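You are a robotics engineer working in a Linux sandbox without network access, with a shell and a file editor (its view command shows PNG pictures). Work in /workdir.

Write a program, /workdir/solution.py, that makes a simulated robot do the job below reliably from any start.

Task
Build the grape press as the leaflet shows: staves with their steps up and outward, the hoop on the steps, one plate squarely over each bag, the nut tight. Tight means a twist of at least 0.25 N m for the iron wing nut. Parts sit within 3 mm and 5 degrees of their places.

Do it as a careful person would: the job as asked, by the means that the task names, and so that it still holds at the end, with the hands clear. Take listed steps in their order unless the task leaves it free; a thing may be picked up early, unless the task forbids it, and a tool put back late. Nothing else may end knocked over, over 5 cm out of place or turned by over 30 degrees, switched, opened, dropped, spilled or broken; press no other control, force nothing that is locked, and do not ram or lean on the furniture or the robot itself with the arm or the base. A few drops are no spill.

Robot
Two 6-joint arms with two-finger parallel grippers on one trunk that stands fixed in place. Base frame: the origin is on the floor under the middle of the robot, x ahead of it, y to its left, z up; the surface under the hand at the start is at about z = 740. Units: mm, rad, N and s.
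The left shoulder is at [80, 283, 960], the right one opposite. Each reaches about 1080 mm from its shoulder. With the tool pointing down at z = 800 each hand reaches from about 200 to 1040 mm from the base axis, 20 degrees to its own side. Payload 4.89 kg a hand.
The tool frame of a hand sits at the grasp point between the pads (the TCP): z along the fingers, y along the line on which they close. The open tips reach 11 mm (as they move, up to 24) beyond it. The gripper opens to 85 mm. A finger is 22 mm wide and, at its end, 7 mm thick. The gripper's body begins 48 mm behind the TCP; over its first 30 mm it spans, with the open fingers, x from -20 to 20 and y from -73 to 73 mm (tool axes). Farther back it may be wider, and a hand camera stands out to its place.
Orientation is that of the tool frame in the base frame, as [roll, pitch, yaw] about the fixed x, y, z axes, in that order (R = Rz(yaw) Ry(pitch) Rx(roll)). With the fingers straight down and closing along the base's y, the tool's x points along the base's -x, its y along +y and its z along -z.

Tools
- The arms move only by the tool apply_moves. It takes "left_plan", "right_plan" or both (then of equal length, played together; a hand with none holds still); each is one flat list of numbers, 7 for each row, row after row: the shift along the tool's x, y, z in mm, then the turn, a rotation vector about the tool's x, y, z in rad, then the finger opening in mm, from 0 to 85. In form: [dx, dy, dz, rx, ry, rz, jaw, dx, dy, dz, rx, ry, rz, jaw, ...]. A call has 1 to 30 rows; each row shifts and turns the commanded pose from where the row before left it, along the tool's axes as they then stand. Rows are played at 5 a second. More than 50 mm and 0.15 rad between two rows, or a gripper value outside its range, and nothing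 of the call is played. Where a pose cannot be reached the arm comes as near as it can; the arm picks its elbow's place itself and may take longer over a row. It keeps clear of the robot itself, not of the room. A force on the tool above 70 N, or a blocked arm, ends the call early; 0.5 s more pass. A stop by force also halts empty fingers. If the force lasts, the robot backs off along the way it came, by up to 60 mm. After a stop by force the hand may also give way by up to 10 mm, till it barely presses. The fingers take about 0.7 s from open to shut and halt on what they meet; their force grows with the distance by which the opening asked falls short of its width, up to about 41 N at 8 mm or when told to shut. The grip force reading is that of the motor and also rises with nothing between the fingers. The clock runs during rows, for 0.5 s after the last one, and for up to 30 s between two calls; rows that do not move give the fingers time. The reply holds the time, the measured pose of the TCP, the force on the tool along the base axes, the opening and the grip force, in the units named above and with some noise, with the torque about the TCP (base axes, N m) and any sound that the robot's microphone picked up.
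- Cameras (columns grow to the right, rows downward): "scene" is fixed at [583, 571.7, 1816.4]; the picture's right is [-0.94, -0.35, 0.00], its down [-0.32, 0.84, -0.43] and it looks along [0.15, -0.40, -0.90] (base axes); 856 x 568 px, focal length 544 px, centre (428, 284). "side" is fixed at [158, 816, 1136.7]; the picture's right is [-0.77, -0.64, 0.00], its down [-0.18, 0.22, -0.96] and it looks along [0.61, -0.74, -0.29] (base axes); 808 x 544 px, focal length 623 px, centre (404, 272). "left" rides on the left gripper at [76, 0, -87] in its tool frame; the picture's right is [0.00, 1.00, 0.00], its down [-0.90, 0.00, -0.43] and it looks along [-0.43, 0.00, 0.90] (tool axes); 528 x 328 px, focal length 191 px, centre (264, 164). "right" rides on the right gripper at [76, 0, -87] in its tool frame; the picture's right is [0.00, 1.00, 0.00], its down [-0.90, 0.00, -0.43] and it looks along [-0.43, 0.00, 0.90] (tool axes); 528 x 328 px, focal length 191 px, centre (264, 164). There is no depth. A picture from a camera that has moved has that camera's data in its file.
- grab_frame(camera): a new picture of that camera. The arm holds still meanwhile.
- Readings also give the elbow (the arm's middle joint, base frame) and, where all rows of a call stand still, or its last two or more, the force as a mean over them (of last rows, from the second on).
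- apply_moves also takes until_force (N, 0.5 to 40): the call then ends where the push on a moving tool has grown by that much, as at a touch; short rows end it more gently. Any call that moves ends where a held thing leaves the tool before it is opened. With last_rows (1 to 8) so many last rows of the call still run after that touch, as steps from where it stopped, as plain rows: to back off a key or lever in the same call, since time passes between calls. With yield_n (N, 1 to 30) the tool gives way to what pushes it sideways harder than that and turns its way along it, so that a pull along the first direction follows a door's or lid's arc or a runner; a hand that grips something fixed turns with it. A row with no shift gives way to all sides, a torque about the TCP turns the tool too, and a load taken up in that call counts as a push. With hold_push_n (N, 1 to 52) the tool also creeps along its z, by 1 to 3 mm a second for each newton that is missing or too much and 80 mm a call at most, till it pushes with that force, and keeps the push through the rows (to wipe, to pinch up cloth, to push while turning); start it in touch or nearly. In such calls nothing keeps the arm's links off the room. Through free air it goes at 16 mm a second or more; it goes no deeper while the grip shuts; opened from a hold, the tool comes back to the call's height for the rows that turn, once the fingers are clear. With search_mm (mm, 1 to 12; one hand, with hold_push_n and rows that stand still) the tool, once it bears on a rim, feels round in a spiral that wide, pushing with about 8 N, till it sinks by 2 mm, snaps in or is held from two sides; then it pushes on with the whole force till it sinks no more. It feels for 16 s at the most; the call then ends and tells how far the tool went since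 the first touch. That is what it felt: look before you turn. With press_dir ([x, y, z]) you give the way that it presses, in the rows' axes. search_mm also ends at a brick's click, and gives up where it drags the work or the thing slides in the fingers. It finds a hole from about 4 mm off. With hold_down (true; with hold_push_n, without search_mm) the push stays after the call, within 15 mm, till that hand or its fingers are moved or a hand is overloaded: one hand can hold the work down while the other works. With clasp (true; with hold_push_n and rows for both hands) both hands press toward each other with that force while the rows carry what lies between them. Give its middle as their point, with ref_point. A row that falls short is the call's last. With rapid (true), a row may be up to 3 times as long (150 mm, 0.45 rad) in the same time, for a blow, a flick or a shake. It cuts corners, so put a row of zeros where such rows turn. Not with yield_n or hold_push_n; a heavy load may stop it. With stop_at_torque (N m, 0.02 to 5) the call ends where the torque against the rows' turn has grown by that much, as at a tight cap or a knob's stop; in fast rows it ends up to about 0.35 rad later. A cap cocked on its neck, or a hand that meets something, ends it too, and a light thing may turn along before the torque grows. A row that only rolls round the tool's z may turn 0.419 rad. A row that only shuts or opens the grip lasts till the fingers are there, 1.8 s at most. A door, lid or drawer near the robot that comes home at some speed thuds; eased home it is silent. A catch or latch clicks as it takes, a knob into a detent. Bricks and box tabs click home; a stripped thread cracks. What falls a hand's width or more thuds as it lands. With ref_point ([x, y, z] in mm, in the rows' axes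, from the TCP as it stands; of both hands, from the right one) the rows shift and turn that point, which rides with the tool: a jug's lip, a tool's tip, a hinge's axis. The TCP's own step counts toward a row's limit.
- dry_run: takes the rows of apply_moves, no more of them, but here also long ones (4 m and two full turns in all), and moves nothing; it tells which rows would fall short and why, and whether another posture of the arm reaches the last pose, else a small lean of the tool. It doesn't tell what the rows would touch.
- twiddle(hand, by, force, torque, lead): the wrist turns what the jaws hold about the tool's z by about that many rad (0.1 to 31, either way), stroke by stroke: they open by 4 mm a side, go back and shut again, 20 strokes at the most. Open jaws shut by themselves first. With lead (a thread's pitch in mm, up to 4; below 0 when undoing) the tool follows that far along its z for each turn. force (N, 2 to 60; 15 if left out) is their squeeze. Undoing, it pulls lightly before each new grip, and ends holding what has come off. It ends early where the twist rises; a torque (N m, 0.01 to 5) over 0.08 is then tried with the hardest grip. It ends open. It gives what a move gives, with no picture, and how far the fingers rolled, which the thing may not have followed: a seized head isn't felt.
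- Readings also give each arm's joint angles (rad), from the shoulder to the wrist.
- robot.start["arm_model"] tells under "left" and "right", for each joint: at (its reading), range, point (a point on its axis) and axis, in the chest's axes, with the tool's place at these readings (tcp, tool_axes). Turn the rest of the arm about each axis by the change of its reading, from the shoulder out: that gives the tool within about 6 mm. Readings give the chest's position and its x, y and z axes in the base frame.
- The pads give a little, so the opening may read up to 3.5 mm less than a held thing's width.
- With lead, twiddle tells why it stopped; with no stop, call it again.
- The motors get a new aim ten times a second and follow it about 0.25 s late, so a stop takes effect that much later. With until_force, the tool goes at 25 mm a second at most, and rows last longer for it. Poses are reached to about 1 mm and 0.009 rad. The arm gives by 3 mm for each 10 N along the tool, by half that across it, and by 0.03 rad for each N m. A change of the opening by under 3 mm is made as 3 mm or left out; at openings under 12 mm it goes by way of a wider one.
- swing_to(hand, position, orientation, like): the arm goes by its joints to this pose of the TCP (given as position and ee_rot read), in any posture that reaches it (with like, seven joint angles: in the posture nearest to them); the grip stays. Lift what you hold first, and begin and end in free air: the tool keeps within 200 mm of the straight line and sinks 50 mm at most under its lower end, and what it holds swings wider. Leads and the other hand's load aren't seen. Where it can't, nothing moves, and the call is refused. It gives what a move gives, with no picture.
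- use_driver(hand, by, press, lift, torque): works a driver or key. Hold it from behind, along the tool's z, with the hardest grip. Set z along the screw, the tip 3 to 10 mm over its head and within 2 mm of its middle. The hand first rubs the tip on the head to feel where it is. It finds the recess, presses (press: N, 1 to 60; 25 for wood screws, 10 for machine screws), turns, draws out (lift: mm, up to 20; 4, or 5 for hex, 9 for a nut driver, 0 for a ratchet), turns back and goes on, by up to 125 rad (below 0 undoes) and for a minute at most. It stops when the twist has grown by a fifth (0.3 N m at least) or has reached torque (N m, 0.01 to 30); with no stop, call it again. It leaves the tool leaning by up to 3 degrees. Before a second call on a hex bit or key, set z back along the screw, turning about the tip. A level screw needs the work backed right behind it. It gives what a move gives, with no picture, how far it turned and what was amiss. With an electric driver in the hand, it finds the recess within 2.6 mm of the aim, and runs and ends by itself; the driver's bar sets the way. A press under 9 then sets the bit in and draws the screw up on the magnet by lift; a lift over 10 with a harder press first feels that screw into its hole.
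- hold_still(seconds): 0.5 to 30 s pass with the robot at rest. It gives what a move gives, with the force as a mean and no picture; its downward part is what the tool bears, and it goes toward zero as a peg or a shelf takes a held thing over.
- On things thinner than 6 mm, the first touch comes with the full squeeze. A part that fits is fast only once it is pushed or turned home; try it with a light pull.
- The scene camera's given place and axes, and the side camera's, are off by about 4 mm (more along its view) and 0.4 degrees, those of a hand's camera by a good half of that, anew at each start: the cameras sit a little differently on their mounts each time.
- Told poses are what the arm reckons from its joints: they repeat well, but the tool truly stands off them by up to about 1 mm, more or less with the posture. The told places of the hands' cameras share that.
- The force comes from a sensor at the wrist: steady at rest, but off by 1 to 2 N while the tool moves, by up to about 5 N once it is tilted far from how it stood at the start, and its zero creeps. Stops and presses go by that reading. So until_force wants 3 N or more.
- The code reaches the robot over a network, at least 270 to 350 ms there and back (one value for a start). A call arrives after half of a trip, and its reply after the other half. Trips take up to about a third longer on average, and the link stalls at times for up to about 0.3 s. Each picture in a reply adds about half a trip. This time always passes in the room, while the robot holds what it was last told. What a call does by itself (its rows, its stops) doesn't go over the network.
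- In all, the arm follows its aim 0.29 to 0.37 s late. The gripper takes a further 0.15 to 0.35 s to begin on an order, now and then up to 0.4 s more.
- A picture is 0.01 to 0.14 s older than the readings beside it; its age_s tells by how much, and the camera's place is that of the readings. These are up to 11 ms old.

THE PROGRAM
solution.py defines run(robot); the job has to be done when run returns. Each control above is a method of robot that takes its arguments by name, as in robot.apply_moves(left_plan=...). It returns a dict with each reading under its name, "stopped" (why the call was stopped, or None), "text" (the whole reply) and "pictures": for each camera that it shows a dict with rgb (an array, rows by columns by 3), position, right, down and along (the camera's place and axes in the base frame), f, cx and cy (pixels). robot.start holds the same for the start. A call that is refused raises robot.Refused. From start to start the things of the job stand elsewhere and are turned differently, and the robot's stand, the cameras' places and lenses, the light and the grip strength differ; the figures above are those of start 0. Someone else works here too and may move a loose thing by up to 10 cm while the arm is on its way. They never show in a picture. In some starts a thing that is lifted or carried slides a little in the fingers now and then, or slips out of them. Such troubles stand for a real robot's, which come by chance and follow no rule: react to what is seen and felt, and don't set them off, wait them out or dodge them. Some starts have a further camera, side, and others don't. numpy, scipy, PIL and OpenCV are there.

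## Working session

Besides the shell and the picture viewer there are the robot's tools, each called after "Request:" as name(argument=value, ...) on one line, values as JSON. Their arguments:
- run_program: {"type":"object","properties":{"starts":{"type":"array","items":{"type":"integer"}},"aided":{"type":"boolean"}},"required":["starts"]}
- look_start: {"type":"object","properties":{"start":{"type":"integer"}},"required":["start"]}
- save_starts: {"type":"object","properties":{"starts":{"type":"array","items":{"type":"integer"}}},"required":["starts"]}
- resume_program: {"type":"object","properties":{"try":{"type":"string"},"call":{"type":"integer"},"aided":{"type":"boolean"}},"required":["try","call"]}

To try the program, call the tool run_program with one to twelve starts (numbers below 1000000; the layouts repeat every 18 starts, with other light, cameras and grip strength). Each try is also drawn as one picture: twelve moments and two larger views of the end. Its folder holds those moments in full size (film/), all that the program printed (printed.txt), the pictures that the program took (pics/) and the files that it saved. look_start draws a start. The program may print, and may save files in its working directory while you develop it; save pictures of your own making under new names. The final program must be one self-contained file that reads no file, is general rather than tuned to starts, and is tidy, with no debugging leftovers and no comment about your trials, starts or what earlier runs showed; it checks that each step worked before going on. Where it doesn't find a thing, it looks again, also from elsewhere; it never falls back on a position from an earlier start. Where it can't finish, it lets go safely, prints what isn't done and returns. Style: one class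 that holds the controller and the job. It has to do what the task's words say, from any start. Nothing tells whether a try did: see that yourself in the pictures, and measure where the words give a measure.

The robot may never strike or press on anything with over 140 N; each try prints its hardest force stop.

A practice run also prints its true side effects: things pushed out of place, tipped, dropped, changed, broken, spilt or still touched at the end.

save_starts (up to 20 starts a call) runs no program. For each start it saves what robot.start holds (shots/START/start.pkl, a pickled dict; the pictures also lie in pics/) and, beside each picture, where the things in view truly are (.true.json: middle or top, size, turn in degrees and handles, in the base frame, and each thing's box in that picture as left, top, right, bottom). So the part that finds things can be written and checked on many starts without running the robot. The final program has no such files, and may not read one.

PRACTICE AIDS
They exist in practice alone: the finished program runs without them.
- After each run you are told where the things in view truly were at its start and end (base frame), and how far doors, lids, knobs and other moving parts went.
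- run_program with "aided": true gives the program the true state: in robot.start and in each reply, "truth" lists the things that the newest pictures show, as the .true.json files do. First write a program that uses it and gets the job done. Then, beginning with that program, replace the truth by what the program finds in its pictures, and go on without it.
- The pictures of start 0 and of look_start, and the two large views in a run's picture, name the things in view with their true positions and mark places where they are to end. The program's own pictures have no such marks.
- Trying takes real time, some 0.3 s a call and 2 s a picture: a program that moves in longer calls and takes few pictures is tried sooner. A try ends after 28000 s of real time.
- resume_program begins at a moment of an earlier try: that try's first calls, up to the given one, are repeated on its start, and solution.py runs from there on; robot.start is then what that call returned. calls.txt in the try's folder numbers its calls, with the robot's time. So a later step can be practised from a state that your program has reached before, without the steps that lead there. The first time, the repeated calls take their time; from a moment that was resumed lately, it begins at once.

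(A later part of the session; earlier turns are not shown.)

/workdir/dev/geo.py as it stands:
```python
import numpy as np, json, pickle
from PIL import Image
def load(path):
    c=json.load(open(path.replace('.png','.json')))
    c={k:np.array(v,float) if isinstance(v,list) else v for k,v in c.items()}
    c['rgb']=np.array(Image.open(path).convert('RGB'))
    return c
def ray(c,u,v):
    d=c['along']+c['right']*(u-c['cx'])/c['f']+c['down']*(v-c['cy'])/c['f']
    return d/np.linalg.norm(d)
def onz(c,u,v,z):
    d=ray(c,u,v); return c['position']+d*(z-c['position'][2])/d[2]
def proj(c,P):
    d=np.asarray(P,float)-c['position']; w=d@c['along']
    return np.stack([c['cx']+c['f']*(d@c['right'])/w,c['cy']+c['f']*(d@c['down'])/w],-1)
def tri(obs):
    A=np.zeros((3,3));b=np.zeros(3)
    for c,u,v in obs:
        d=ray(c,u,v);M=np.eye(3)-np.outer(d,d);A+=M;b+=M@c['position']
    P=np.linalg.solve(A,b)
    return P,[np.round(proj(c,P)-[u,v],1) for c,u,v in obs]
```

```bash
cd /workdir && cat runs/034_start271828/printed.txt | head -60; echo ------; cat runs/034_start31415/printed.txt | head -60; echo; cat dev/base.py; ls runs/034_start271828/pics | sed -n 1,400p | tr '\n' ' '
```

```text
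Trying again, as the block is nowhere to be seen.
The press is built and the nut is tight.
------
Trying again, as the bag slipped out of the fingers.
Trying again, as the nut slipped out of the fingers.
Trying again, as the nut is nowhere to be seen.
The press is built and the nut is tight.

import pickle,sys,time,json,glob,os
exec(''.join(open(f).read() for f in sorted(glob.glob('/workdir/src/*.py'))))
np.set_printoptions(precision=2,suppress=True,linewidth=200)
sys.path.insert(0,'/workdir/dev')
from eng import sheet
from geo import load
def tool_of(d,h): return frame(d[h+'_position'],Rotation.from_euler('xyz',d[h+'_ee_rot']).as_rotvec())
def start(s): return pickle.load(open(f'/workdir/shots/{s}/start.pkl','rb'))
def overlay(v,things,scale=3,crop=None,rot=True,others=()):
    im=cv2.resize(np.clip(v.image,0,255).astype(np.uint8),None,fx=scale,fy=scale,interpolation=cv2.INTER_CUBIC);allp=[]
    for t in things:
        m=match_edges(v,t,[o for o in list(things)+list(others) if o is not t],1.5)
        if not m: continue
        px=project(v,apply(t.pose,m.points));allp.append(px)
        for q,h,o in zip(px,m.hit,m.outline):
            cv2.circle(im,tuple(int(round(x*16)) for x in (q+.5)*scale-.5),14,((0,255,0) if o else (0,255,255)) if h else (255,0,255) if o else (255,255,0),-1,cv2.LINE_AA,4)
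    if crop is True and allp:
        a=np.vstack(allp);crop=[*np.maximum(a.min(0)-12,0),*(a.max(0)+12)]
    if crop and crop is not True: im=im[int(crop[1]*scale):int(crop[3]*scale),int(crop[0]*scale):int(crop[2]*scale)]
    return im[::-1,::-1] if rot else im
class LazyPic(dict):
    def __missing__(s,k):
        if k!='rgb': raise KeyError(k)
        return cv2.imread(s['file'])[...,::-1].copy()
def load_log(run):
    L=pickle.load(open(f'/workdir/runs/{run}/log.pkl','rb'))
    files={}
    for f in sorted(glob.glob(f'/workdir/runs/{run}/pics/*.png'),key=lambda f:int(os.path.basename(f).split('_')[0])):
        files.setdefault(os.path.basename(f)[:-4].split('_')[1],[]).append((f,np.array(json.load(open(f[:-3]+'json'))['position'])))
    for name,kw,d in L:
        if isinstance(d,str): continue
        for c,p in d['pictures'].items():
            k=[i for i,(f,pos) in enumerate(files.get(c,[])) if np.abs(pos-p['position']).max()<0.06]
            if k: d['pictures'][c]=LazyPic(p,file=files[c].pop(k[0])[0])
    return L
class Replay:
    class Refused(Exception): pass
    def __init__(s,run,at=0):
        s.L=load_log(run);s.start=s.L[0][2];s.n=at
    def __getattr__(s,name):
        def g(**kw):
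            s.n+=1
            assert s.L[s.n][0]==name,(s.n,s.L[s.n][0],name)
            return s.L[s.n][2]
        return g
def views_of(run,b=None):
    r=Replay(run);b=b or PressBuilder(r);vs=[]
    for n,(name,kw,d) in enumerate(r.L):
        if isinstance(d,str): continue
        b.reading.update(d)
        for c,p in d['pictures'].items():
            v=b.view_of(c,p);v.n=n;v.rgb=p['rgb'];vs.append(v)
    return b,vs
def truth(s):
    return json.load(open(glob.glob(f'/workdir/shots/{s%18}/pics/*scene.true.json')[0]))
def world(run):
    f=f'/workdir/dev/cache_{run}.pkl'
    if os.path.exists(f):
        b=PressBuilder.__new__(PressBuilder);restore(b,pickle.load(open(f,'rb')));b.troubles=(RuntimeError,);vars(b).setdefault('load',None);vars(b).setdefault('move',None);return b
    r=Replay(run);b=PressBuilder(r)
    pics=[(n,kw['camera']) for n,(name,kw,d) in enumerate(r.L) if name=='grab_frame']
    def look(c):
        n,cc=pics.pop(0);assert cc==c;b.reading.update(r.L[n-1][2]);return b.view_of(c,r.L[n][2]['pictures'][c])
    b.travel=lambda *a:None;b.look=look;b.survey();del b.travel,b.look
    pickle.dump(snapshot(b),open(f,'wb'));return b
exec(open('/workdir/dev/snap.py').read())
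_L={}
def at_look(run,n):
    "controller state just before look call n, and that view"
    if run not in _L: _L.clear();_L[run]=Replay(run)
    r=_L[run];b=PressBuilder.__new__(PressBuilder);restore(b,open(f'/workdir/runs/{run}/look_{n:04d}.pkl','rb').read())
    name,kw,d=r.L[n];assert name=='grab_frame';c=kw['camera'];v=b.view_of(c,d['pictures'][c]);v.rgb=d['pictures'][c]['rgb'];return b,v
def locate_case(run,n):
    "state and the views of the locate whose last look is the last one up to call n"
    txt=open(f'/workdir/runs/{run}/printed.txt').read()
    first=max(int(l.split()[-1]) for l in txt.splitlines() if l.startswith('==== LOCATE') and int(l.split()[-1])<n)
    fs=[int(f[-8:-4]) for f in sorted(glob.glob(f'/workdir/runs/{run}/look_*.pkl'))];fs=[k for k in fs if first<k<=n][-4:]
    vs=[]
    for k in fs: b,v=at_look(run,k);vs.append(v)
    t=max([t for t in b.things if t.lost],key=lambda t:ORDER.index(t.kind))
    return b,t,vs
def state_at(run,n):
    fs=[f for f in sorted(glob.glob(f'/workdir/runs/{run}/state_*.pkl')) if int(f[-8:-4])>=n]
    b=PressBuilder.__new__(PressBuilder);restore(b,open(fs[0],'rb').read());b.troubles=(RuntimeError,);return b
def show(vs,things,at,others=(),size=55,sc=3.6):
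    ims=[]
    for v in vs:
        c=project(v,np.array([at],float))[0];c=np.clip(c,size,np.array([528,328])-size)
        ims.append(overlay(v,things,sc,(c[0]-size,c[1]-size,c[0]+size,c[1]+size),rot=False,others=others))
    return ims
def pic_of(run,name):
    f=f'/workdir/runs/{run}/pics/{name}';p=json.load(open(f+'.json'));p['rgb']=cv2.imread(f+'.png')[...,::-1].copy();return p
def bare_view(run,name,width):
    "view of a hand camera from the picture files alone"
    hand=name.split('_')[1];v=make_view(pic_of(run,name));v.camera=hand
    mount=frame((76,0,-87));mount[:3,:3]=np.column_stack([(0,1,0),(-np.cos(0.4445),0,-np.sin(0.4445)),(-np.sin(0.4445),0,np.cos(0.4445))])
    v.tool=v.told@inv(mount);mask_out(v,v.free,[apply(v.tool,s) for s in gripper(width).solids[:12]],4);return v
def from_pics(run):
    "controller after the survey, from picture files alone; b.pic(name,width) gives a view"
    names=[os.path.basename(f)[:-4] for f in sorted(glob.glob(f'/workdir/runs/{run}/pics/*.png'),key=lambda f:int(os.path.basename(f).split('_')[0]))]
    st=dict(pictures={n[4:]:pic_of(run,n) for n in names if n[:3]=='000'})
    def put(d,h,tool,w): d[h+'_position']=tool[:3,3];d[h+'_ee_rot']=Rotation.from_matrix(tool[:3,:3]).as_euler('xyz');d[h+'_gripper_width']=w
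    for h in HANDS: put(st,h,bare_view(run,'000_'+h,85).tool,85)
    b=PressBuilder(Record(start=st,Refused=KeyError));todo=[n for n in names if n[:3]!='000']
    def pic(name,w=85):
        c=name.split('_')[1]
        for h in HANDS: put(b.reading,h,bare_view(run,name,85).tool if h==c else pointing_down((430,480*SIDE[h],TABLE+370)),w if h==c else 85)
        return b.view_of(c,pic_of(run,name))
    f=f'/workdir/dev/pcache_{run}.pkl'
    if os.path.exists(f): restore(b,pickle.load(open(f,'rb')))
    else:
        b.travel=lambda *a:None;b.look=lambda c:pic(todo.pop(0));b.survey();del b.travel,b.look;pickle.dump(snapshot(b),open(f,'wb'))
    b.pic=pic;return b
def fill(b,*kinds):
    for p in b.open_places(*kinds):
        t=[t for t in b.things if t.kind==p.kind and not t.place][0];t.place=p;t.pose=p.goals[0];t.rack=None
000_left.json 000_left.png 000_right.json 000_right.png 000_scene.json 000_scene.png 000_side.json 000_side.png 004_left.json 004_left.png 006_left.json 006_left.png 009_left.json 009_left.png 012_left.json 012_left.png 014_left.json 014_left.png 018_left.json 018_left.png 022_right.json 022_right.png 025_right.json 025_right.png 027_right.json 027_right.png 030_right.json 030_right.png 032_right.json 032_right.png 037_right.json 037_right.png 040_scene.json 040_scene.png 043_left.json 043_left.png 045_left.json 045_left.png 048_left.json 048_left.png 050_left.json 050_left.png 054_right.json 054_right.png 057_right.json 057_right.png 059_right.json 059_right.png 062_right.json 062_right.png 064_scene.json 064_scene.png 066_left.json 066_left.png 079_left.json 079_left.png 087_left.json 087_left.png 091_right.json 091_right.png 103_right.json 103_right.png 110_right.json 110_right.png 115_left.json 115_left.png 117_left.json 117_left.png 119_left.json 119_left.png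 122_left.json 122_left.png 126_right.json 126_right.png 135_right.json 135_right.png 142_right.json 142_right.png 145_left.json 145_left.png 156_left.json 156_left.png 162_left.json 162_left.png 166_right.json 166_right.png 175_right.json 175_right.png 181_right.json 181_right.png 185_left.json 185_left.png 193_left.json 193_left.png 200_left.json 200_left.png 203_right.json 203_right.png 212_right.json 212_right.png 218_right.json 218_right.png 222_left.json 222_left.png 230_left.json 230_left.png 237_left.json 237_left.png 240_right.json 240_right.png 249_right.json 249_right.png 255_right.json 255_right.png 259_left.json 259_left.png 268_left.json 268_left.png 275_left.json 275_left.png 278_right.json 278_right.png 286_right.json 286_right.png 293_right.json 293_right.png 295_right.json 295_right.png 304_right.json 304_right.png 311_right.json 311_right.png 314_left.json 314_left.png 323_left.json 323_left.png 329_left.json 329_left.png 332_left.json 332_left.png 341_left.json 341_left.png 348_left.json 348_left.png 351_left.json 351_left.png 353_left.json 353_left.png 355_left.json 355_left.png 357_left.json 357_left.png 360_left.json 360_left.png 368_left.json 368_left.png 374_left.json 374_left.png 376_left.json 376_left.png 379_left.json 379_left.png 381_left.json 381_left.png 383_left.json 383_left.png 387_right.json 387_right.png 395_right.json 395_right.png 401_right.json 401_right.png 406_right.json 406_right.png 416_right.json 416_right.png 419_left.json 419_left.png 429_left.json 429_left.png 435_left.json 435_left.png 439_right.json 439_right.png 446_right.json 446_right.png 453_right.json 453_right.png 456_left.json 456_left.png 458_left.json 458_left.png 460_left.json 460_left.png 462_left.json 462_left.png 465_left.json 465_left.png 467_left.json 467_left.png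 469_left.json 469_left.png 471_left.json 471_left.png 474_right.json 474_right.png 476_right.json 476_right.png 478_right.json 478_right.png 480_right.json 480_right.png 482_scene.json 482_scene.png 484_left.json 484_left.png 486_left.json 486_left.png 488_left.json 488_left.png 490_left.json 490_left.png 494_left.json 494_left.png 496_left.json 496_left.png 498_left.json 498_left.png 500_left.json 500_left.png 502_left.json 502_left.png 504_left.json 504_left.png 506_left.json 506_left.png 508_left.json 508_left.png 511_right.json 511_right.png 513_right.json 513_right.png 516_right.json 516_right.png 518_right.json 518_right.png 520_scene.json 520_scene.png 522_left.json 522_left.png 524_left.json 524_left.png 526_left.json 526_left.png 528_left.json 528_left.png 531_left.json 531_left.png 534_left.json 534_left.png 536_left.json 536_left.png 538_left.json 538_left.png 541_right.json 541_right.png 548_right.json 548_right.png 554_right.json 554_right.png 558_left.json 558_left.png 567_left.json 567_left.png 575_left.json 575_left.png 583_left.json 583_left.png 592_left.json 592_left.png 600_left.json 600_left.png 608_left.json 608_left.png 616_left.json 616_left.png 625_left.json 625_left.png 633_left.json 633_left.png 641_left.json 641_left.png 649_left.json 649_left.png 658_left.json 658_left.png 671_left.json 671_left.png 
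```

```bash
cd /workdir && wc -l src/*.py && cat src/a_shapes.py
```

```text
   256 src/a_shapes.py
   390 src/b_vision.py
   168 src/c_arm.py
   314 src/d_grips.py
   864 src/e_job.py
  1992 total
"""Builds the grape press: bags, staves, hoop, half plates, block and wing nut.

Every part has a model made of convex solids. The models are searched for by colour,
fitted to the edges in the hand cameras' pictures, and used to plan grips and paths.
Units are mm, rad and N; a pose is a 4 x 4 matrix in the base frame.
"""
import itertools
from collections import Counter
from contextlib import suppress
from functools import lru_cache
from types import SimpleNamespace as Record

import cv2
import numpy as np
from numpy.linalg import inv, norm
from scipy.sparse.csgraph import dijkstra
from scipy.spatial import ConvexHull
from scipy.spatial.transform import Rotation

PI = np.pi
HANDS = ("left", "right")
SIDE = {"left": 1, "right": -1}
OTHER = {"left": "right", "right": "left"}
TABLE = 740.0

# The press, in heights over the table and distances from the spindle.
FLOOR, SOCKET_TOP, SPINDLE_TOP, SOCKET_RADIUS = 45.0, 59.0, 185.0, 76.5
STEP, STAVE_TOP, BAG_TOP, PLATE_TOP, BLOCK_TOP = 78.0, 100.0, 50.0, 37.5, 26.0
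RACK_FLOOR, RACK_TOP, RACK_PITCH = 6.0, 22.0, 46.0


# ---------------------------------------------------------------- poses and solids

def frame(shift=(0, 0, 0), turn=(0, 0, 0)):
    pose = np.eye(4)
    pose[:3, :3] = Rotation.from_rotvec(np.array(turn, float)).as_matrix()
    pose[:3, 3] = shift
    return pose


def yawed(angle):
    return frame(turn=(0, 0, angle))


def lifted(pose, height):
    return frame((0, 0, height)) @ pose


def about(axes, shift=(0, 0, 0), turn=(0, 0, 0)):
    """The move that shifts along and turns about the given axes."""
    return axes @ frame(shift, turn) @ inv(axes)


def apply(pose, points):
    return np.asarray(points, float) @ pose[:3, :3].T + pose[:3, 3]


def turn_of(pose):
    return Rotation.from_matrix(pose[:3, :3]).as_rotvec()


def yaw_of(pose):
    return np.arctan2(pose[1, 0], pose[0, 0])


def gap(first, second):
    """Distance and angle between two poses."""
    between = inv(first) @ second
    return norm(between[:3, 3]), norm(turn_of(between))


def blend(first, second, share):
    """The pose at that share of the straight way from one pose to another."""
    between = inv(first) @ second
    return first @ frame(between[:3, 3] * share, turn_of(between) * share)


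def circle(count):
    return np.arange(count) * 2 * PI / count


def box(xs, ys, zs):
    return np.array(list(itertools.product(xs, ys, zs)), float)


def slab(outline, half_width):
    return np.array([(x, y, z) for x, z in outline for y in (-half_width, half_width)], float)


def lathe(outline, angles):
    return np.array([(r * np.cos(a), r * np.sin(a), z) for r, z in outline for a in angles])


def ring(outline, count):
    return [lathe(outline, (a, a + 2 * PI / count)) for a in circle(count)]


def segment(radius, chord, z):
    """The part of a circle beyond a chord that lies at that distance along x."""
    end = np.arccos(chord / radius)
    return lathe([(radius, z)], np.linspace(-end, end, 25))


def skin(solid, spacing):
    """Points all over the surface of a convex solid."""
    points = []
    for corners in solid[ConvexHull(solid).simplices]:
        sides = norm(corners - np.roll(corners, 1, axis=0), axis=1)
        a, b, c = np.roll(corners, 1 - int(sides.argmin()), axis=0)
        along = np.linspace(0, 1, int(sides.max() / spacing) + 2)[:, None, None]
        across = np.linspace(0, 1, int(sides.min() / spacing) + 2)[None, :, None]
        points.append((c + along * (a + across * (b - a) - c)).reshape(-1, 3))
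    return np.vstack(points)


def thinned(points, spacing):
    return points[np.unique(np.round(points / spacing), axis=0, return_index=True)[1]]


def depths(shape, points):
    """For each point and each solid of the shape, how far outside of it the point lies."""
    beyond = points @ shape.planes[:, :3].T + shape.planes[:, 3]
    return np.maximum.reduceat(beyond, shape.starts, axis=1)


def hides(shape, points, eye):
    """Which points the shape hides from the eye; all in the shape's own frame."""
    at_point = points @ shape.planes[:, :3].T + shape.planes[:, 3]
    at_eye = shape.planes[:, :3] @ eye + shape.planes[:, 3]
    crossing = at_point / (at_point - at_eye + 1e-9)
    enter = np.where(at_point > 0, np.where(at_eye > 0, 2, crossing), 0)
    leave = np.where((at_point <= 0) & (at_eye > 0), crossing, 1)
    return (np.maximum.reduceat(enter, shape.starts, axis=1)
            < np.minimum.reduceat(leave, shape.starts, axis=1)).any(axis=1)


def make_shape(solids, spacing=2.5):
    """Planes, edge points and surface points of a list of (colour, convex solid)."""
    planes, rows = [], []
    for _, solid in solids:
        hull = ConvexHull(solid)
        faces = hull.equations
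        planes.append(faces[np.unique(faces.round(4), axis=0, return_index=True)[1]])
        for face, corner in np.ndindex(hull.neighbors.shape):
            other = hull.neighbors[face, corner]
            if other > face and faces[face, :3] @ faces[other, :3] < 0.9995:
                a, b = solid[np.delete(hull.simplices[face], corner)]
                count = max(1, int(norm(b - a) / spacing))
                rows += [(a + (b - a) * (i + 0.5) / count, (b - a) / norm(b - a),
                          faces[face, :3], faces[other, :3]) for i in range(count)]
    cloud = thinned(np.vstack([skin(solid, spacing) for _, solid in solids]), spacing)
    shape = Record(planes=np.vstack(planes), starts=np.cumsum([0] + [len(p) for p in planes[:-1]]),
                   colours=[colour for colour, _ in solids], cloud=cloud,
                   solids=[solid for _, solid in solids],
                   middle=(cloud.min(axis=0) + cloud.max(axis=0)) / 2,
                   radius=norm(np.ptp(cloud, axis=0)) / 2)
    points, tangents, first, second = np.array(rows).transpose(1, 0, 2)
    cosine = (first * second).sum(axis=1, keepdims=True)
    sine = np.sqrt(1 - cosine ** 2 + 1e-9)
    over_first, over_second, over_edge = (
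        depths(shape, points + 0.1 * way).min(axis=1) < 0
        for way in (first / 2 + (cosine * first - second) / sine,
                    second / 2 + (cosine * second - first) / sine, first + second))
    real = ~(over_first & over_second) & (over_edge | ~(over_first | over_second))
    out = np.where(over_edge[:, None], np.where(over_first, 1, -1)[:, None] * (second - first),
                   first + second)
    shape.edges = Record(points=points[real], tangents=tangents[real], out=out[real],
                         first=first[real], second=second[real], nook=over_edge[real],
                         sharp=cosine[real, 0] < 0.85)
    return shape


@lru_cache(None)
def model(kind):
    """The shape of a thing; its origin is where it stands, on its axis if it has one."""
    if kind == "press":
        solids = [lathe([(102, FLOOR), (100, 42)], circle(48))]
        solids += ring([(101, FLOOR), (107.8, 58), (112.2, 58), (106.3, 41.5), (101, 42)], 60)
        solids.append(box((-1.7, 1.7), (-62.5, 62.5), (FLOOR, 53)))
        for angle, side in itertools.product(circle(12) + PI / 12, range(4)):
            near, half = (15, 5) if side % 2 else (8, 10)
            wall = slab([(near, FLOOR), (near, SOCKET_TOP - 2.8), (near + 3.8, SOCKET_TOP),
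                         (near + 3.8, FLOOR)], half)
            solids.append(apply(yawed(angle) @ frame((SOCKET_RADIUS, 0, 0)) @ yawed(side * PI / 2),
                                wall))
        solids.append(slab([(-106, 44), (-106, 35), (-135, 21), (-138, 29)], 4.5))
        return make_shape([("red", solid) for solid in solids], 3.0)
    if kind == "rim":
        return make_shape([("red", lathe([(112.2, 56), (112.2, 58)], circle(60)))], 4.0)
    if kind == "spindle":
        outline = [(8, FLOOR), (8, SPINDLE_TOP - 3), (6, SPINDLE_TOP)]
        return make_shape([("white", lathe(outline, circle(16)))])
    if kind == "stave":
        tongue = [(-7, STEP), (-7, STAVE_TOP), (-1.7, STAVE_TOP), (0.9, 93), (0.9, STEP)]
        return make_shape([("wood", box((-7, 7), (-14.2, 14.2), (0, STEP))),
                           ("wood", slab(tongue, 14.2))], 2.0)
    if kind == "rack":
        return make_shape([("wood", box((-138, 138), (-28, 28), (0, RACK_TOP)))], 3.0)
    if kind == "bag":
        shape = make_shape([("purple", np.vstack([
            (segment(62, 18, z) - (40, 0, 0)) * (scale, scale, 1) + (40, 0, 0)
            for low, scale in ((0, 0.83), (5, 0.93), (14, 0.975)) for z in (low, BAG_TOP - low)]))])
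        shape.edges.sharp[:] = False
        return shape
    if kind == "hoop":
        solids = ring([(79.4, 0), (79.4, 16), (82.4, 16), (82.4, 0)], 60)
        solids += [box((-2.7, 2.7), (82.2 * end, 106 * end), (0.3, 15.7)) for end in (-1, 1)]
        return make_shape([("iron", solid) for solid in solids])
    if kind == "plate":
        return make_shape([("wood", np.vstack([segment(66.3, 0.8, z) for z in (0, 13.5)])),
                           ("bar", box((26.3, 42.2), (-39.7, 39.7), (13.5, PLATE_TOP)))])
    if kind == "block":
        boss = ring([(8.7, 12), (8.7, BLOCK_TOP), (19.8, BLOCK_TOP), (19.8, 12)], 30)
        return make_shape([("wood", lathe([(48, 0), (48, 12)], circle(60)))]
                          + [("red", solid) for solid in boss])
    if kind == "nut":
        wing = slab([(15, 4), (15, 19), (45, 29.7), (49.6, 26), (49.6, 17), (45, 10.6)], 3.4)
        solids = ring([(8.3, 0), (8.3, 21.8), (16, 21.8), (16, 0)], 30)
        solids += [apply(yawed(end * PI / 2), wing) for end in (-1, 1)]
        return make_shape([("iron", solid) for solid in solids], 2.0)
    if kind == "clutter":
        # The space that things may fill while they are not found yet.
        return make_shape([("wood", box((-250, 180), (-600, 600), (0, 110)))], 12.0)
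    if kind == "leaflet":
        return make_shape([("white", slab([(0, 0), (150, 0), (150, 272), (0, 5)], 210))], 8.0)
    if kind == "jug":
        return make_shape([("blue", lathe([(45, 0), (60, 160)], circle(16)))], 8.0)
    raise ValueError(kind)


def finger_tip(opening):
    """How far the finger tips reach beyond the TCP."""
    return 10.6 + 0.93 * (np.sqrt(57.15 ** 2 - (opening / 2 - 4.9) ** 2) - 43)


@lru_cache(None)
def gripper(opening):
    """The convex solids of a hand in its tool frame, pads first, and points on them."""
    def link(joints, half_width):
        return np.array([(x, y + 6.3 * np.cos(a), z + 6.3 * np.sin(a))
                         for y, z in joints for a in circle(8) for x in (-half_width, half_width)])

    spread, tip = opening / 2 - 4.9, finger_tip(opening)
    drive = 0.588 - np.arcsin(spread / 57.15)
    inner, outer = (12.7 + spread, tip - 44.5), (30.6 + spread, tip - 51)
    knuckle = (30.6 + 31.8 * np.cos(drive), -83.5 + 31.8 * np.sin(drive))
    finger = [box((-11, 11), (opening / 2, opening / 2 + 7), (tip - 38, tip)),
              link([inner, outer, (opening / 2 + 8, tip - 23)], 7.5),
              link([(12.7, -77), inner], 19), link([knuckle, outer], 13.5),
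              link([(30.6, -83.5), knuckle], 13.5)]
    solids = [solid * (1, end, 1) for solid in finger for end in (1, -1)]
    solids += [box((-19, 19), (-30, 30), (-98, -50)), lathe([(39, -95), (39, -142)], circle(16)),
               box((60, 96), (-15, 15), (-117, -80)), box((-58, -37), (-20, 20), (-128, -84))]
    cloud = np.vstack([thinned(skin(solid, step), step)
                       for solid, step in zip(solids, [3] * 2 + [5] * 8 + [8] * 4)])
    return Record(solids=solids, cloud=cloud)
```

```bash
cd /workdir && cat src/b_vision.py
```

```text
# ---------------------------------------------------------------- pictures

# How many pixels away an edge is looked for, round by round of a fit.
WIDE, NEAR, FINE = (9, 6, 4, 2.5, 1.5, 1.5), (6, 4, 2.5, 1.5, 1.5), (2.5, 1.5, 1.5)


def ramp(value, low, high):
    return np.clip((value - low) / (high - low), 0, 1)


def colour_maps(rgb):
    """For each colour of the scene, how much each pixel has it, from 0 to 1."""
    logs = np.log(cv2.GaussianBlur(rgb.astype(np.float32), (0, 0), 0.7) + 8)
    red, blue = logs[..., 0] - logs[..., 1], logs[..., 2] - logs[..., 1]
    light, hue, chroma = logs.mean(axis=2), np.degrees(np.arctan2(blue, red)), np.hypot(red, blue)

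    def hues(low, high):
        return ramp(hue, low - 6, low + 6) * ramp(hue, high + 6, high - 6)

    dip = cv2.morphologyEx(light, cv2.MORPH_BLACKHAT, np.ones((9, 9)))
    iron = np.maximum(ramp(light, 4.45, 4.1), ramp(dip, 0.15, 0.45)) * ramp(red, 0.32, 0.14)
    return {
        "table": ramp(red, -0.1, -0.22) * ramp(np.abs(blue), 0.3, 0.2) * (1 - iron),
        "red": hues(-16, 14) * ramp(chroma, 0.3, 0.5),
        "wood": hues(-88, -42) * ramp(chroma, 0.14, 0.28),
        "bar": hues(-46, -16) * ramp(chroma, 0.2, 0.35) * ramp(light, 4.9, 4.6),
        "purple": hues(12, 100) * ramp(chroma, 0.04, 0.14),
        "iron": iron * ramp(blue, 0.5, 0.3),
        "white": ramp(light, 4.7, 5.0) * ramp(chroma, 0.2, 0.12),
        "blue": hues(110, 150) * ramp(chroma, 0.4, 0.6),
    }


def make_view(picture):
    """A picture made ready for fitting; free marks the pixels that may be used."""
    pose = frame(picture["position"])
    axes = np.column_stack([picture["right"], picture["down"], picture["along"]])
    pose[:3, :3] = Rotation.from_matrix(axes).as_matrix()
    rgb = np.asarray(picture["rgb"])
    return Record(pose=pose, told=pose, focal=picture["f"], maps=colour_maps(rgb),
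                  centre=np.array([picture["cx"], picture["cy"]]) - 0.5,
                  image=cv2.GaussianBlur(rgb.astype(np.float32), (0, 0), 0.5),
                  free=np.pad(np.ones(np.array(rgb.shape[:2]) - 4, np.float32), 2))


def project(view, points, camera=None):
    camera = view.pose if camera is None else camera
    seen = (points - camera[:3, 3]) @ camera[:3, :3]
    return view.centre + view.focal * seen[..., :2] / np.maximum(seen[..., 2:], 1)


def sample(image, pixels):
    """The image's values at a list or a grid of pixel positions; 0 outside of it."""
    grid = np.clip(pixels, -9, 9999).astype(np.float32).reshape(len(pixels), -1, 2)
    return cv2.remap(image, grid, None, cv2.INTER_LINEAR).reshape(pixels.shape[:-1]
                                                                  + image.shape[2:])


def mask_out(view, mask, solids, margin):
    """Clears the pixels of the mask that these solids cover."""
    for solid in solids:
        if ((solid - view.pose[:3, 3]) @ view.pose[:3, 2]).min() > 5:
            pixels = np.clip(project(view, solid), -9999, 9999).round().astype(np.int32)
            cv2.fillConvexPoly(mask, cv2.convexHull(pixels), 0)
            cv2.polylines(mask, [cv2.convexHull(pixels)], True, 0, 2 * margin + 1)


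def unexplained(view, things):
    """The view without the pixels that known things account for."""
    rest = Record(**vars(view))
    rest.free = view.free.copy()
    for thing in things:
        mask_out(view, rest.free, [apply(thing.pose, solid) for solid in thing.shape.solids], 1)
    return rest


def in_sight(eye, points, things):
    """Which points are hidden from the eye by none of the things."""
    seen = np.ones(len(points), bool)
    for thing in things:
        rays = points - eye
        middle = apply(thing.pose, thing.shape.middle) - eye
        share = np.clip(rays @ middle / (rays * rays).sum(axis=1), 0, 1)
        near = seen & (norm(rays * share[:, None] - middle, axis=1) < thing.shape.radius)
        if near.any():
            back = inv(thing.pose)
            seen[near] = ~hides(thing.shape, apply(back, points[near]), apply(back, eye))
    return seen


def match_edges(view, thing, others, reach):
    """Pairs the thing's visible edge points with the picture's edges within reach pixels."""
    edges, pose = thing.shape.edges, thing.pose
    eye = apply(inv(pose), view.pose[:3, 3])
    rays = (eye - edges.points) / norm(eye - edges.points, axis=1, keepdims=True)
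    first, second = (edges.first * rays).sum(axis=1), (edges.second * rays).sum(axis=1)
    outline = (first * second < 0) & ~edges.nook
    inner = np.where(edges.nook, np.maximum(first, second) > 0.1,
                     edges.sharp & (np.minimum(first, second) > 0.05))
    chosen = np.flatnonzero(outline | inner)
    nudged = edges.points + 0.15 * edges.out
    if len(chosen):
        chosen = chosen[sample(view.free, project(view, apply(pose, nudged[chosen]))) > 0.99]
    chosen = chosen[in_sight(view.pose[:3, 3], apply(pose, nudged[chosen]), [thing] + others)]
    outline = outline[chosen]
    outline[outline] = ~hides(thing.shape, (nudged - 300 * rays)[chosen[outline]], eye)
    if reach > 3:
        chosen, outline = chosen[outline], outline[outline]
    if len(chosen) < 4:
        return None
    points = edges.points[chosen]
    pixels = project(view, apply(pose, points))
    along = project(view, apply(pose, points + edges.tangents[chosen])) - pixels
    length = norm(along, axis=1)
    along /= length[:, None] + 1e-9
    normals = along[:, ::-1] * (-1, 1)
    outward = project(view, apply(pose, points + edges.out[chosen])) - pixels
    normals *= np.where((outward * normals).sum(axis=1) < 0, -1, 1)[:, None]

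    steps = np.arange(-reach - 1, reach + 1.01, 0.5)
    grid = pixels[:, None] + steps[:, None] * normals[:, None]
    profile = sum(sample(view.image, grid + side * along[:, None]) for side in (-0.8, 0, 0.8)) / 3
    slope = norm(profile[:, 2:] - profile[:, :-2], axis=2)
    before, here, after = slope[:, :-2], slope[:, 1:-1], slope[:, 2:]
    grid, steps = grid[:, 2:-2], steps[2:-2]
    own = np.minimum(sum(view.maps[colour] for colour in set(thing.shape.colours)), 1)
    maps = np.dstack([own, view.maps["table"]])
    inside, outside = (sample(maps, grid + side * normals[:, None]).T for side in (-1.5, 2))
    border = np.maximum(inside[0] * (1 - 0.7 * outside[0]), 0.4 * (1 - inside[1]) * outside[1])
    fitting = np.where(outline[:, None], 0.03 + border.T, 1)
    score = (here * fitting * (here >= before) * (here > after) * np.exp(-(steps / reach) ** 2)
             * (sample(view.free, grid) > 0.99))
    best = np.arange(len(points)), score.argmax(axis=1)
    bend = np.minimum(before[best] - 2 * here[best] + after[best], -1e-6)
    offsets = steps[best[1]] + 0.5 * np.clip(0.5 * (before[best] - after[best]) / bend, -1, 1)
    strength = ramp(here[best], 3, 18) * (score[best] > 0) * ramp(fitting[best], 0.03, 0.25)
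    cover = np.minimum(1, length * 2)
    return Record(view=view, thing=thing, points=points, normals=normals, cover=cover,
                  targets=pixels + offsets[:, None] * normals, weights=strength * np.sqrt(cover),
                  outline=outline, hit=(np.abs(offsets) < 1) & (strength > 0.2))


def misfit(match, pose, camera=None):
    pixels = project(match.view, apply(pose, match.points), camera)
    return ((pixels - match.targets) * match.normals).sum(axis=1) * match.weights


def robust_solve(residuals, values, scale):
    """Values, expected to be about 1 at most, that bring most residuals within the scale."""
    here, unit = residuals(values), np.eye(len(values))
    slopes = np.column_stack([residuals(values + 0.01 * way) - here for way in unit]) / 0.01
    change = np.zeros(len(values))
    for _ in range(8):
        weighted = slopes.T / (1 + ((here + slopes @ change) / scale) ** 2)
        change = -np.linalg.solve(weighted @ slopes + unit, weighted @ here + values)
    return values + change


def fit_pose(views, group, others, play, axes=None, reaches=WIDE):
    """Moves a rigid group of things onto their edges in the views, and rates the fit.

    play says how far they may be off, as shifts and turns of the frame axes. The rating
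    holds the share of the outline and of all edges that the pictures confirm.
    """
    if axes is None:
        axes = frame(apply(group[0].pose, group[0].shape.middle))
    play = np.array(play, float)
    loose = np.flatnonzero(play)
    starts = {id(thing): inv(axes) @ thing.pose for thing in group}

    def moved(values):
        change = np.zeros(6)
        change[loose] = values * play[loose]
        return axes @ frame(change[:3], change[3:])

    def residuals(values):
        pose = moved(values)
        return np.concatenate([misfit(m, pose @ starts[id(m.thing)]) for m in matches])

    values = np.zeros(len(loose))
    for reach in reaches:
        matches = [match_edges(view, thing, others + [t for t in group if t is not thing], reach)
                   for view in views for thing in group]
        matches = [match for match in matches if match]
        if not matches:
            return Record(share=0.0, merit=0.0)
        if len(loose):
            values = robust_solve(residuals, values, reach / 3.5)
        for thing in group:
            thing.pose = moved(values) @ starts[id(thing)]
    cover, outline, hit = (np.concatenate([getattr(match, name) for match in matches])
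                           for name in ("cover", "outline", "hit"))
    return Record(share=cover @ (hit & outline) / (cover @ outline + 15),
                  merit=cover @ hit / (cover.sum() + 15))


def rate(views, group, others):
    """The share of the things' outline that the views confirm."""
    return fit_pose(views, group, others, np.zeros(6), reaches=[1.5]).share


def best_fit(views, group, others, tries, axes=None, doubt=lambda: 0):
    """Fits the group in several tries of (first move, play, reaches, bonus); keeps the best.

    doubt tells how much to take off the rating of the poses that a try comes to.
    """
    before, fits = [thing.pose for thing in group], []
    for move, play, reaches, bonus in tries:
        for thing, pose in zip(group, before):
            thing.pose = move @ pose
        fit, penalty = fit_pose(views, group, others, play, axes, reaches), doubt()
        fits.append(Record(share=fit.share - penalty, merit=fit.merit + bonus - penalty,
                           poses=[thing.pose for thing in group]))
    best = max(fits, key=lambda fit: fit.merit)
    for thing, pose in zip(group, best.poses):
        thing.pose = pose
    best.fits = best_fit.last = fits  #D
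    return best


def search(views, shape, heights, low, high, yaws, count=1, cell=3.0):
    """The likeliest poses of a shape that stands on the table, as (score, pose), best first.

    Level cuts through the shape must show its colour from all sides, and their
    surroundings must not.
    """
    xs, ys = (np.arange(a, b, cell) for a, b in zip(low, high))
    half = int(norm(shape.cloud[:, :2], axis=1).max() / cell) + 6
    span = np.arange(-half, half + 1) * cell
    layers = []
    for height in heights:
        cut = depths(shape, box(span, span, [height]))
        colour = shape.colours[np.bincount(cut.argmin(axis=1)[cut.min(axis=1) < 0]).argmax()]
        inside = (cut.min(axis=1) < 1).reshape(len(span), -1).astype(np.uint8)
        away = cv2.distanceTransform(1 - inside, cv2.DIST_L2, 3) * cell
        around = (away > 4) & (away < 14)
        kernel = (inside / inside.sum() - around / around.sum()).astype(np.float32)
        points = box(xs, ys, [TABLE + height]).reshape(len(xs), len(ys), 3)
        votes, weights = 0, 0.3
        for view in views:
            pixels = project(view, points)
            weight = (sample(view.free, pixels) * view.focal
                      / norm(points - view.pose[:3, 3], axis=2))
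            votes = votes + weight * sample(view.maps[colour] - view.maps["table"], pixels)
            weights = weights + weight
        layers.append((np.maximum(votes / weights, -0.2).astype(np.float32), kernel))
    scores = np.zeros((len(yaws), len(xs), len(ys)), np.float32)
    for (index, yaw), (evidence, kernel) in itertools.product(enumerate(yaws), layers):
        spin = cv2.getRotationMatrix2D((half, half), np.degrees(yaw), 1)
        scores[index] += cv2.filter2D(evidence, -1, cv2.warpAffine(kernel, spin, kernel.shape),
                                      borderType=cv2.BORDER_CONSTANT) / len(layers)
    best, turns, found = scores.max(axis=0), scores.argmax(axis=0), []
    for _ in range(count):
        i, j = np.unravel_index(best.argmax(), best.shape)
        pose = frame((xs[i], ys[j], TABLE), (0, 0, yaws[turns[i, j]]))
        found.append((float(best[i, j]), pose))
        best[np.hypot(*np.meshgrid(xs - xs[i], ys - ys[j], indexing="ij"))
             < min(shape.radius, 150)] = -1
    return found


def surprise(view, colours, things):
    """How deep the known things lie in each pixel, and how much it speaks for another thing
    of these colours: it counts against it where they are missing, and not at all where a
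    known thing has them.
    """
    depth = np.full((len(colours) + 1, view.free.size), 1e4, np.float32)
    for thing in things:
        points = apply(thing.pose, thing.shape.cloud)
        away = ((points - view.pose[:3, 3]) @ view.pose[:3, 2]).astype(np.float32)
        x, y = project(view, points).round().astype(int).T
        shown = (away > 5) & (x >= 0) & (y >= 0) & (y < len(view.free)) & (x < len(view.free.T))
        pixels, away = (y * len(view.free.T) + x)[shown], away[shown]
        np.minimum.at(depth[-1], pixels, away)
        wooden = view.maps["wood"].ravel()[pixels] > 0.5
        if thing.kind == "rack" and wooden.any():
            # A stave that lies on a rack is redder than it.
            red, green, _ = np.log(view.image.reshape(-1, 3)[pixels] + 8).T
            redness = red - green
            away = np.where(redness < np.percentile(redness[wooden], 30) + 0.09, away, 1e4)
        for layer, colour in zip(depth, colours):
            if colour in thing.shape.colours or thing.kind == "leaflet":
                np.minimum.at(layer, pixels, away)
    *coloured, front = (cv2.erode(layer.reshape(view.free.shape), np.ones((size, size)))
                        for layer, size in zip(depth, [5] * len(colours) + [3]))
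    present = np.minimum(sum(view.maps[colour] for colour in colours), 1)
    news = sum(view.maps[colour] * (layer > np.minimum(front + 15, 9e3))
               for colour, layer in zip(colours, coloured))
    return front, np.minimum(news, 1) + present - 1


def varied(scores, middles):
    """The order of the scores, best first, but with those that crowd one spot held back."""
    spots = np.round(middles / 20) @ (1, 1e3, 1e6)
    order = np.lexsort((-scores, spots))
    rank = np.arange(len(order)) - np.searchsorted(spots[order], spots[order])
    return order[np.argsort(0.02 * np.log1p(rank) - scores[order])]


def hunt(views, shape, things, low, high, cell, ground, count=30):
    """The likeliest poses of a shape that lies anyhow in a box, as (score, pose), best first.

    ground gives the height of what there is to lie on under any points.
    """
    ticks = [np.arange(a, b, cell, np.float32) for a, b in zip(low, high)]
    grid = np.stack(np.meshgrid(*ticks, indexing="ij"), axis=-1)
    points = grid.reshape(len(grid), -1, 3)
    votes, weights = np.zeros(points.shape[:2], np.float32), 0.7
    for view in views:
        front, news = surprise(view, sorted(set(shape.colours)), things)
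        away = (points - view.pose[:3, 3]) @ view.pose[:3, 2]
        front, news, free = sample(np.dstack([front, news, view.free]), project(view, points)).T
        weight = free.T * (away < front.T + 4) * np.minimum(1, 2 * view.focal / np.abs(away))
        votes, weights = votes + weight * news.T, weights + weight
    volume = np.pad((votes / weights).reshape(grid.shape[:3]), 1, constant_values=-1)

    def cells(places):
        index = ((places - np.float32(low)) / cell + 1.5).astype(np.int32)
        return tuple(np.clip(index[..., i], 0, volume.shape[i] - 1) for i in range(3))

    for thing in things:
        volume[cells(apply(thing.pose, thing.shape.cloud))] = -0.5
    chance = np.random.default_rng(0)
    odds = np.maximum(volume[1:-1, 1:-1, 1:-1] - 0.15, 1e-3).astype(float) ** 3
    over = np.pad(grid[..., 2] - ground(grid[:, :, :1]), 1, "edge")
    odds = (odds * (over[1:-1, 1:-1, 1:-1] < 2 * shape.radius)).ravel()
    cloud = chance.permutation(shape.cloud - shape.middle).astype(np.float32)
    total = 60000
    lying = Rotation.create_group("O")[chance.integers(24, size=total)]
    turns = (Rotation.from_rotvec(chance.normal(size=(total, 3)) * chance.random((total, 1)) ** 2)
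             * Rotation.from_euler("z", chance.uniform(-PI, PI, (total, 1))) * lying)
    middles = (grid.reshape(-1, 3)[chance.choice(len(odds), total, p=odds / odds.sum())]
               - turns.apply(cloud[chance.integers(len(cloud), size=total)]))

    def merit(turns, middles, size):
        spread = cloud[:size] @ turns.as_matrix().transpose(0, 2, 1).astype(np.float32)
        index = cells(spread + middles[:, None].astype(np.float32))
        return volume[index].mean(axis=1) - 0.3 * ramp(over[index].min(axis=1), 4, 24)

    for keep, size, step in ((3000, 40, 7), (1200, 100, 4), (500, 250, 2.5), (300, 400, 1.2)):
        scores = merit(turns, middles, size)
        best = varied(scores, middles)[:keep]
        quats, middles, scores = turns[best].as_quat(), middles[best], scores[best]
        for _ in range(25):
            nudge = chance.normal(size=(2, keep, 3)) * chance.random((2, keep, 1)) * step
            turns = Rotation.from_rotvec(nudge[0] * 2 / shape.radius) * Rotation.from_quat(quats)
            tried = merit(turns, middles + nudge[1], size)
            better = tried > scores
            quats[better], scores[better] = turns[better].as_quat(), tried[better]
            middles[better] += nudge[1][better]
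        turns = Rotation.from_quat(quats)
    found = []
    for index in varied(scores, middles):
        pose = frame(middles[index], turns[int(index)].as_rotvec()) @ frame(-shape.middle)
        if len(found) < count and all(
                (depths(shape, apply(inv(other) @ pose, shape.cloud[::29])).min(axis=1) > 3).mean()
                > 0.03 for _, other in found):
            found.append((float(scores[index]), pose))
    return found


def calibrate(views, things):
    """Finds how a camera sits off its told place, from views of a fixed group of things."""
    play = np.array([3, 3, 3, 0.006, 0.006, 0.006, 20, 20, 0.2])
    starts = [thing.pose for thing in things]

    def unpacked(values):
        values = values * play
        shift = starts[0] @ frame((*values[6:8], 0), (0, 0, values[8])) @ inv(starts[0])
        return frame(values[:3], values[3:6]), shift

    def residuals(values):
        error, shift = unpacked(values)
        return np.concatenate([misfit(match, shift @ start, match.view.told @ error)
                               for match, start in matches])

    values = np.zeros(9)
    for reach in (10, 6, 3.5, 2, 1.5, 1.5):
        matches = [(match_edges(view, thing, [t for t in things if t is not thing], reach), start)
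                   for view in views for thing, start in zip(things, starts)]
        matches = [(match, start) for match, start in matches if match]
        values = robust_solve(residuals, values, reach / 3.5)
        error, shift = unpacked(values)
        for view in views:
            view.pose = view.told @ error
        for thing, start in zip(things, starts):
            thing.pose = shift @ start
    return error
```

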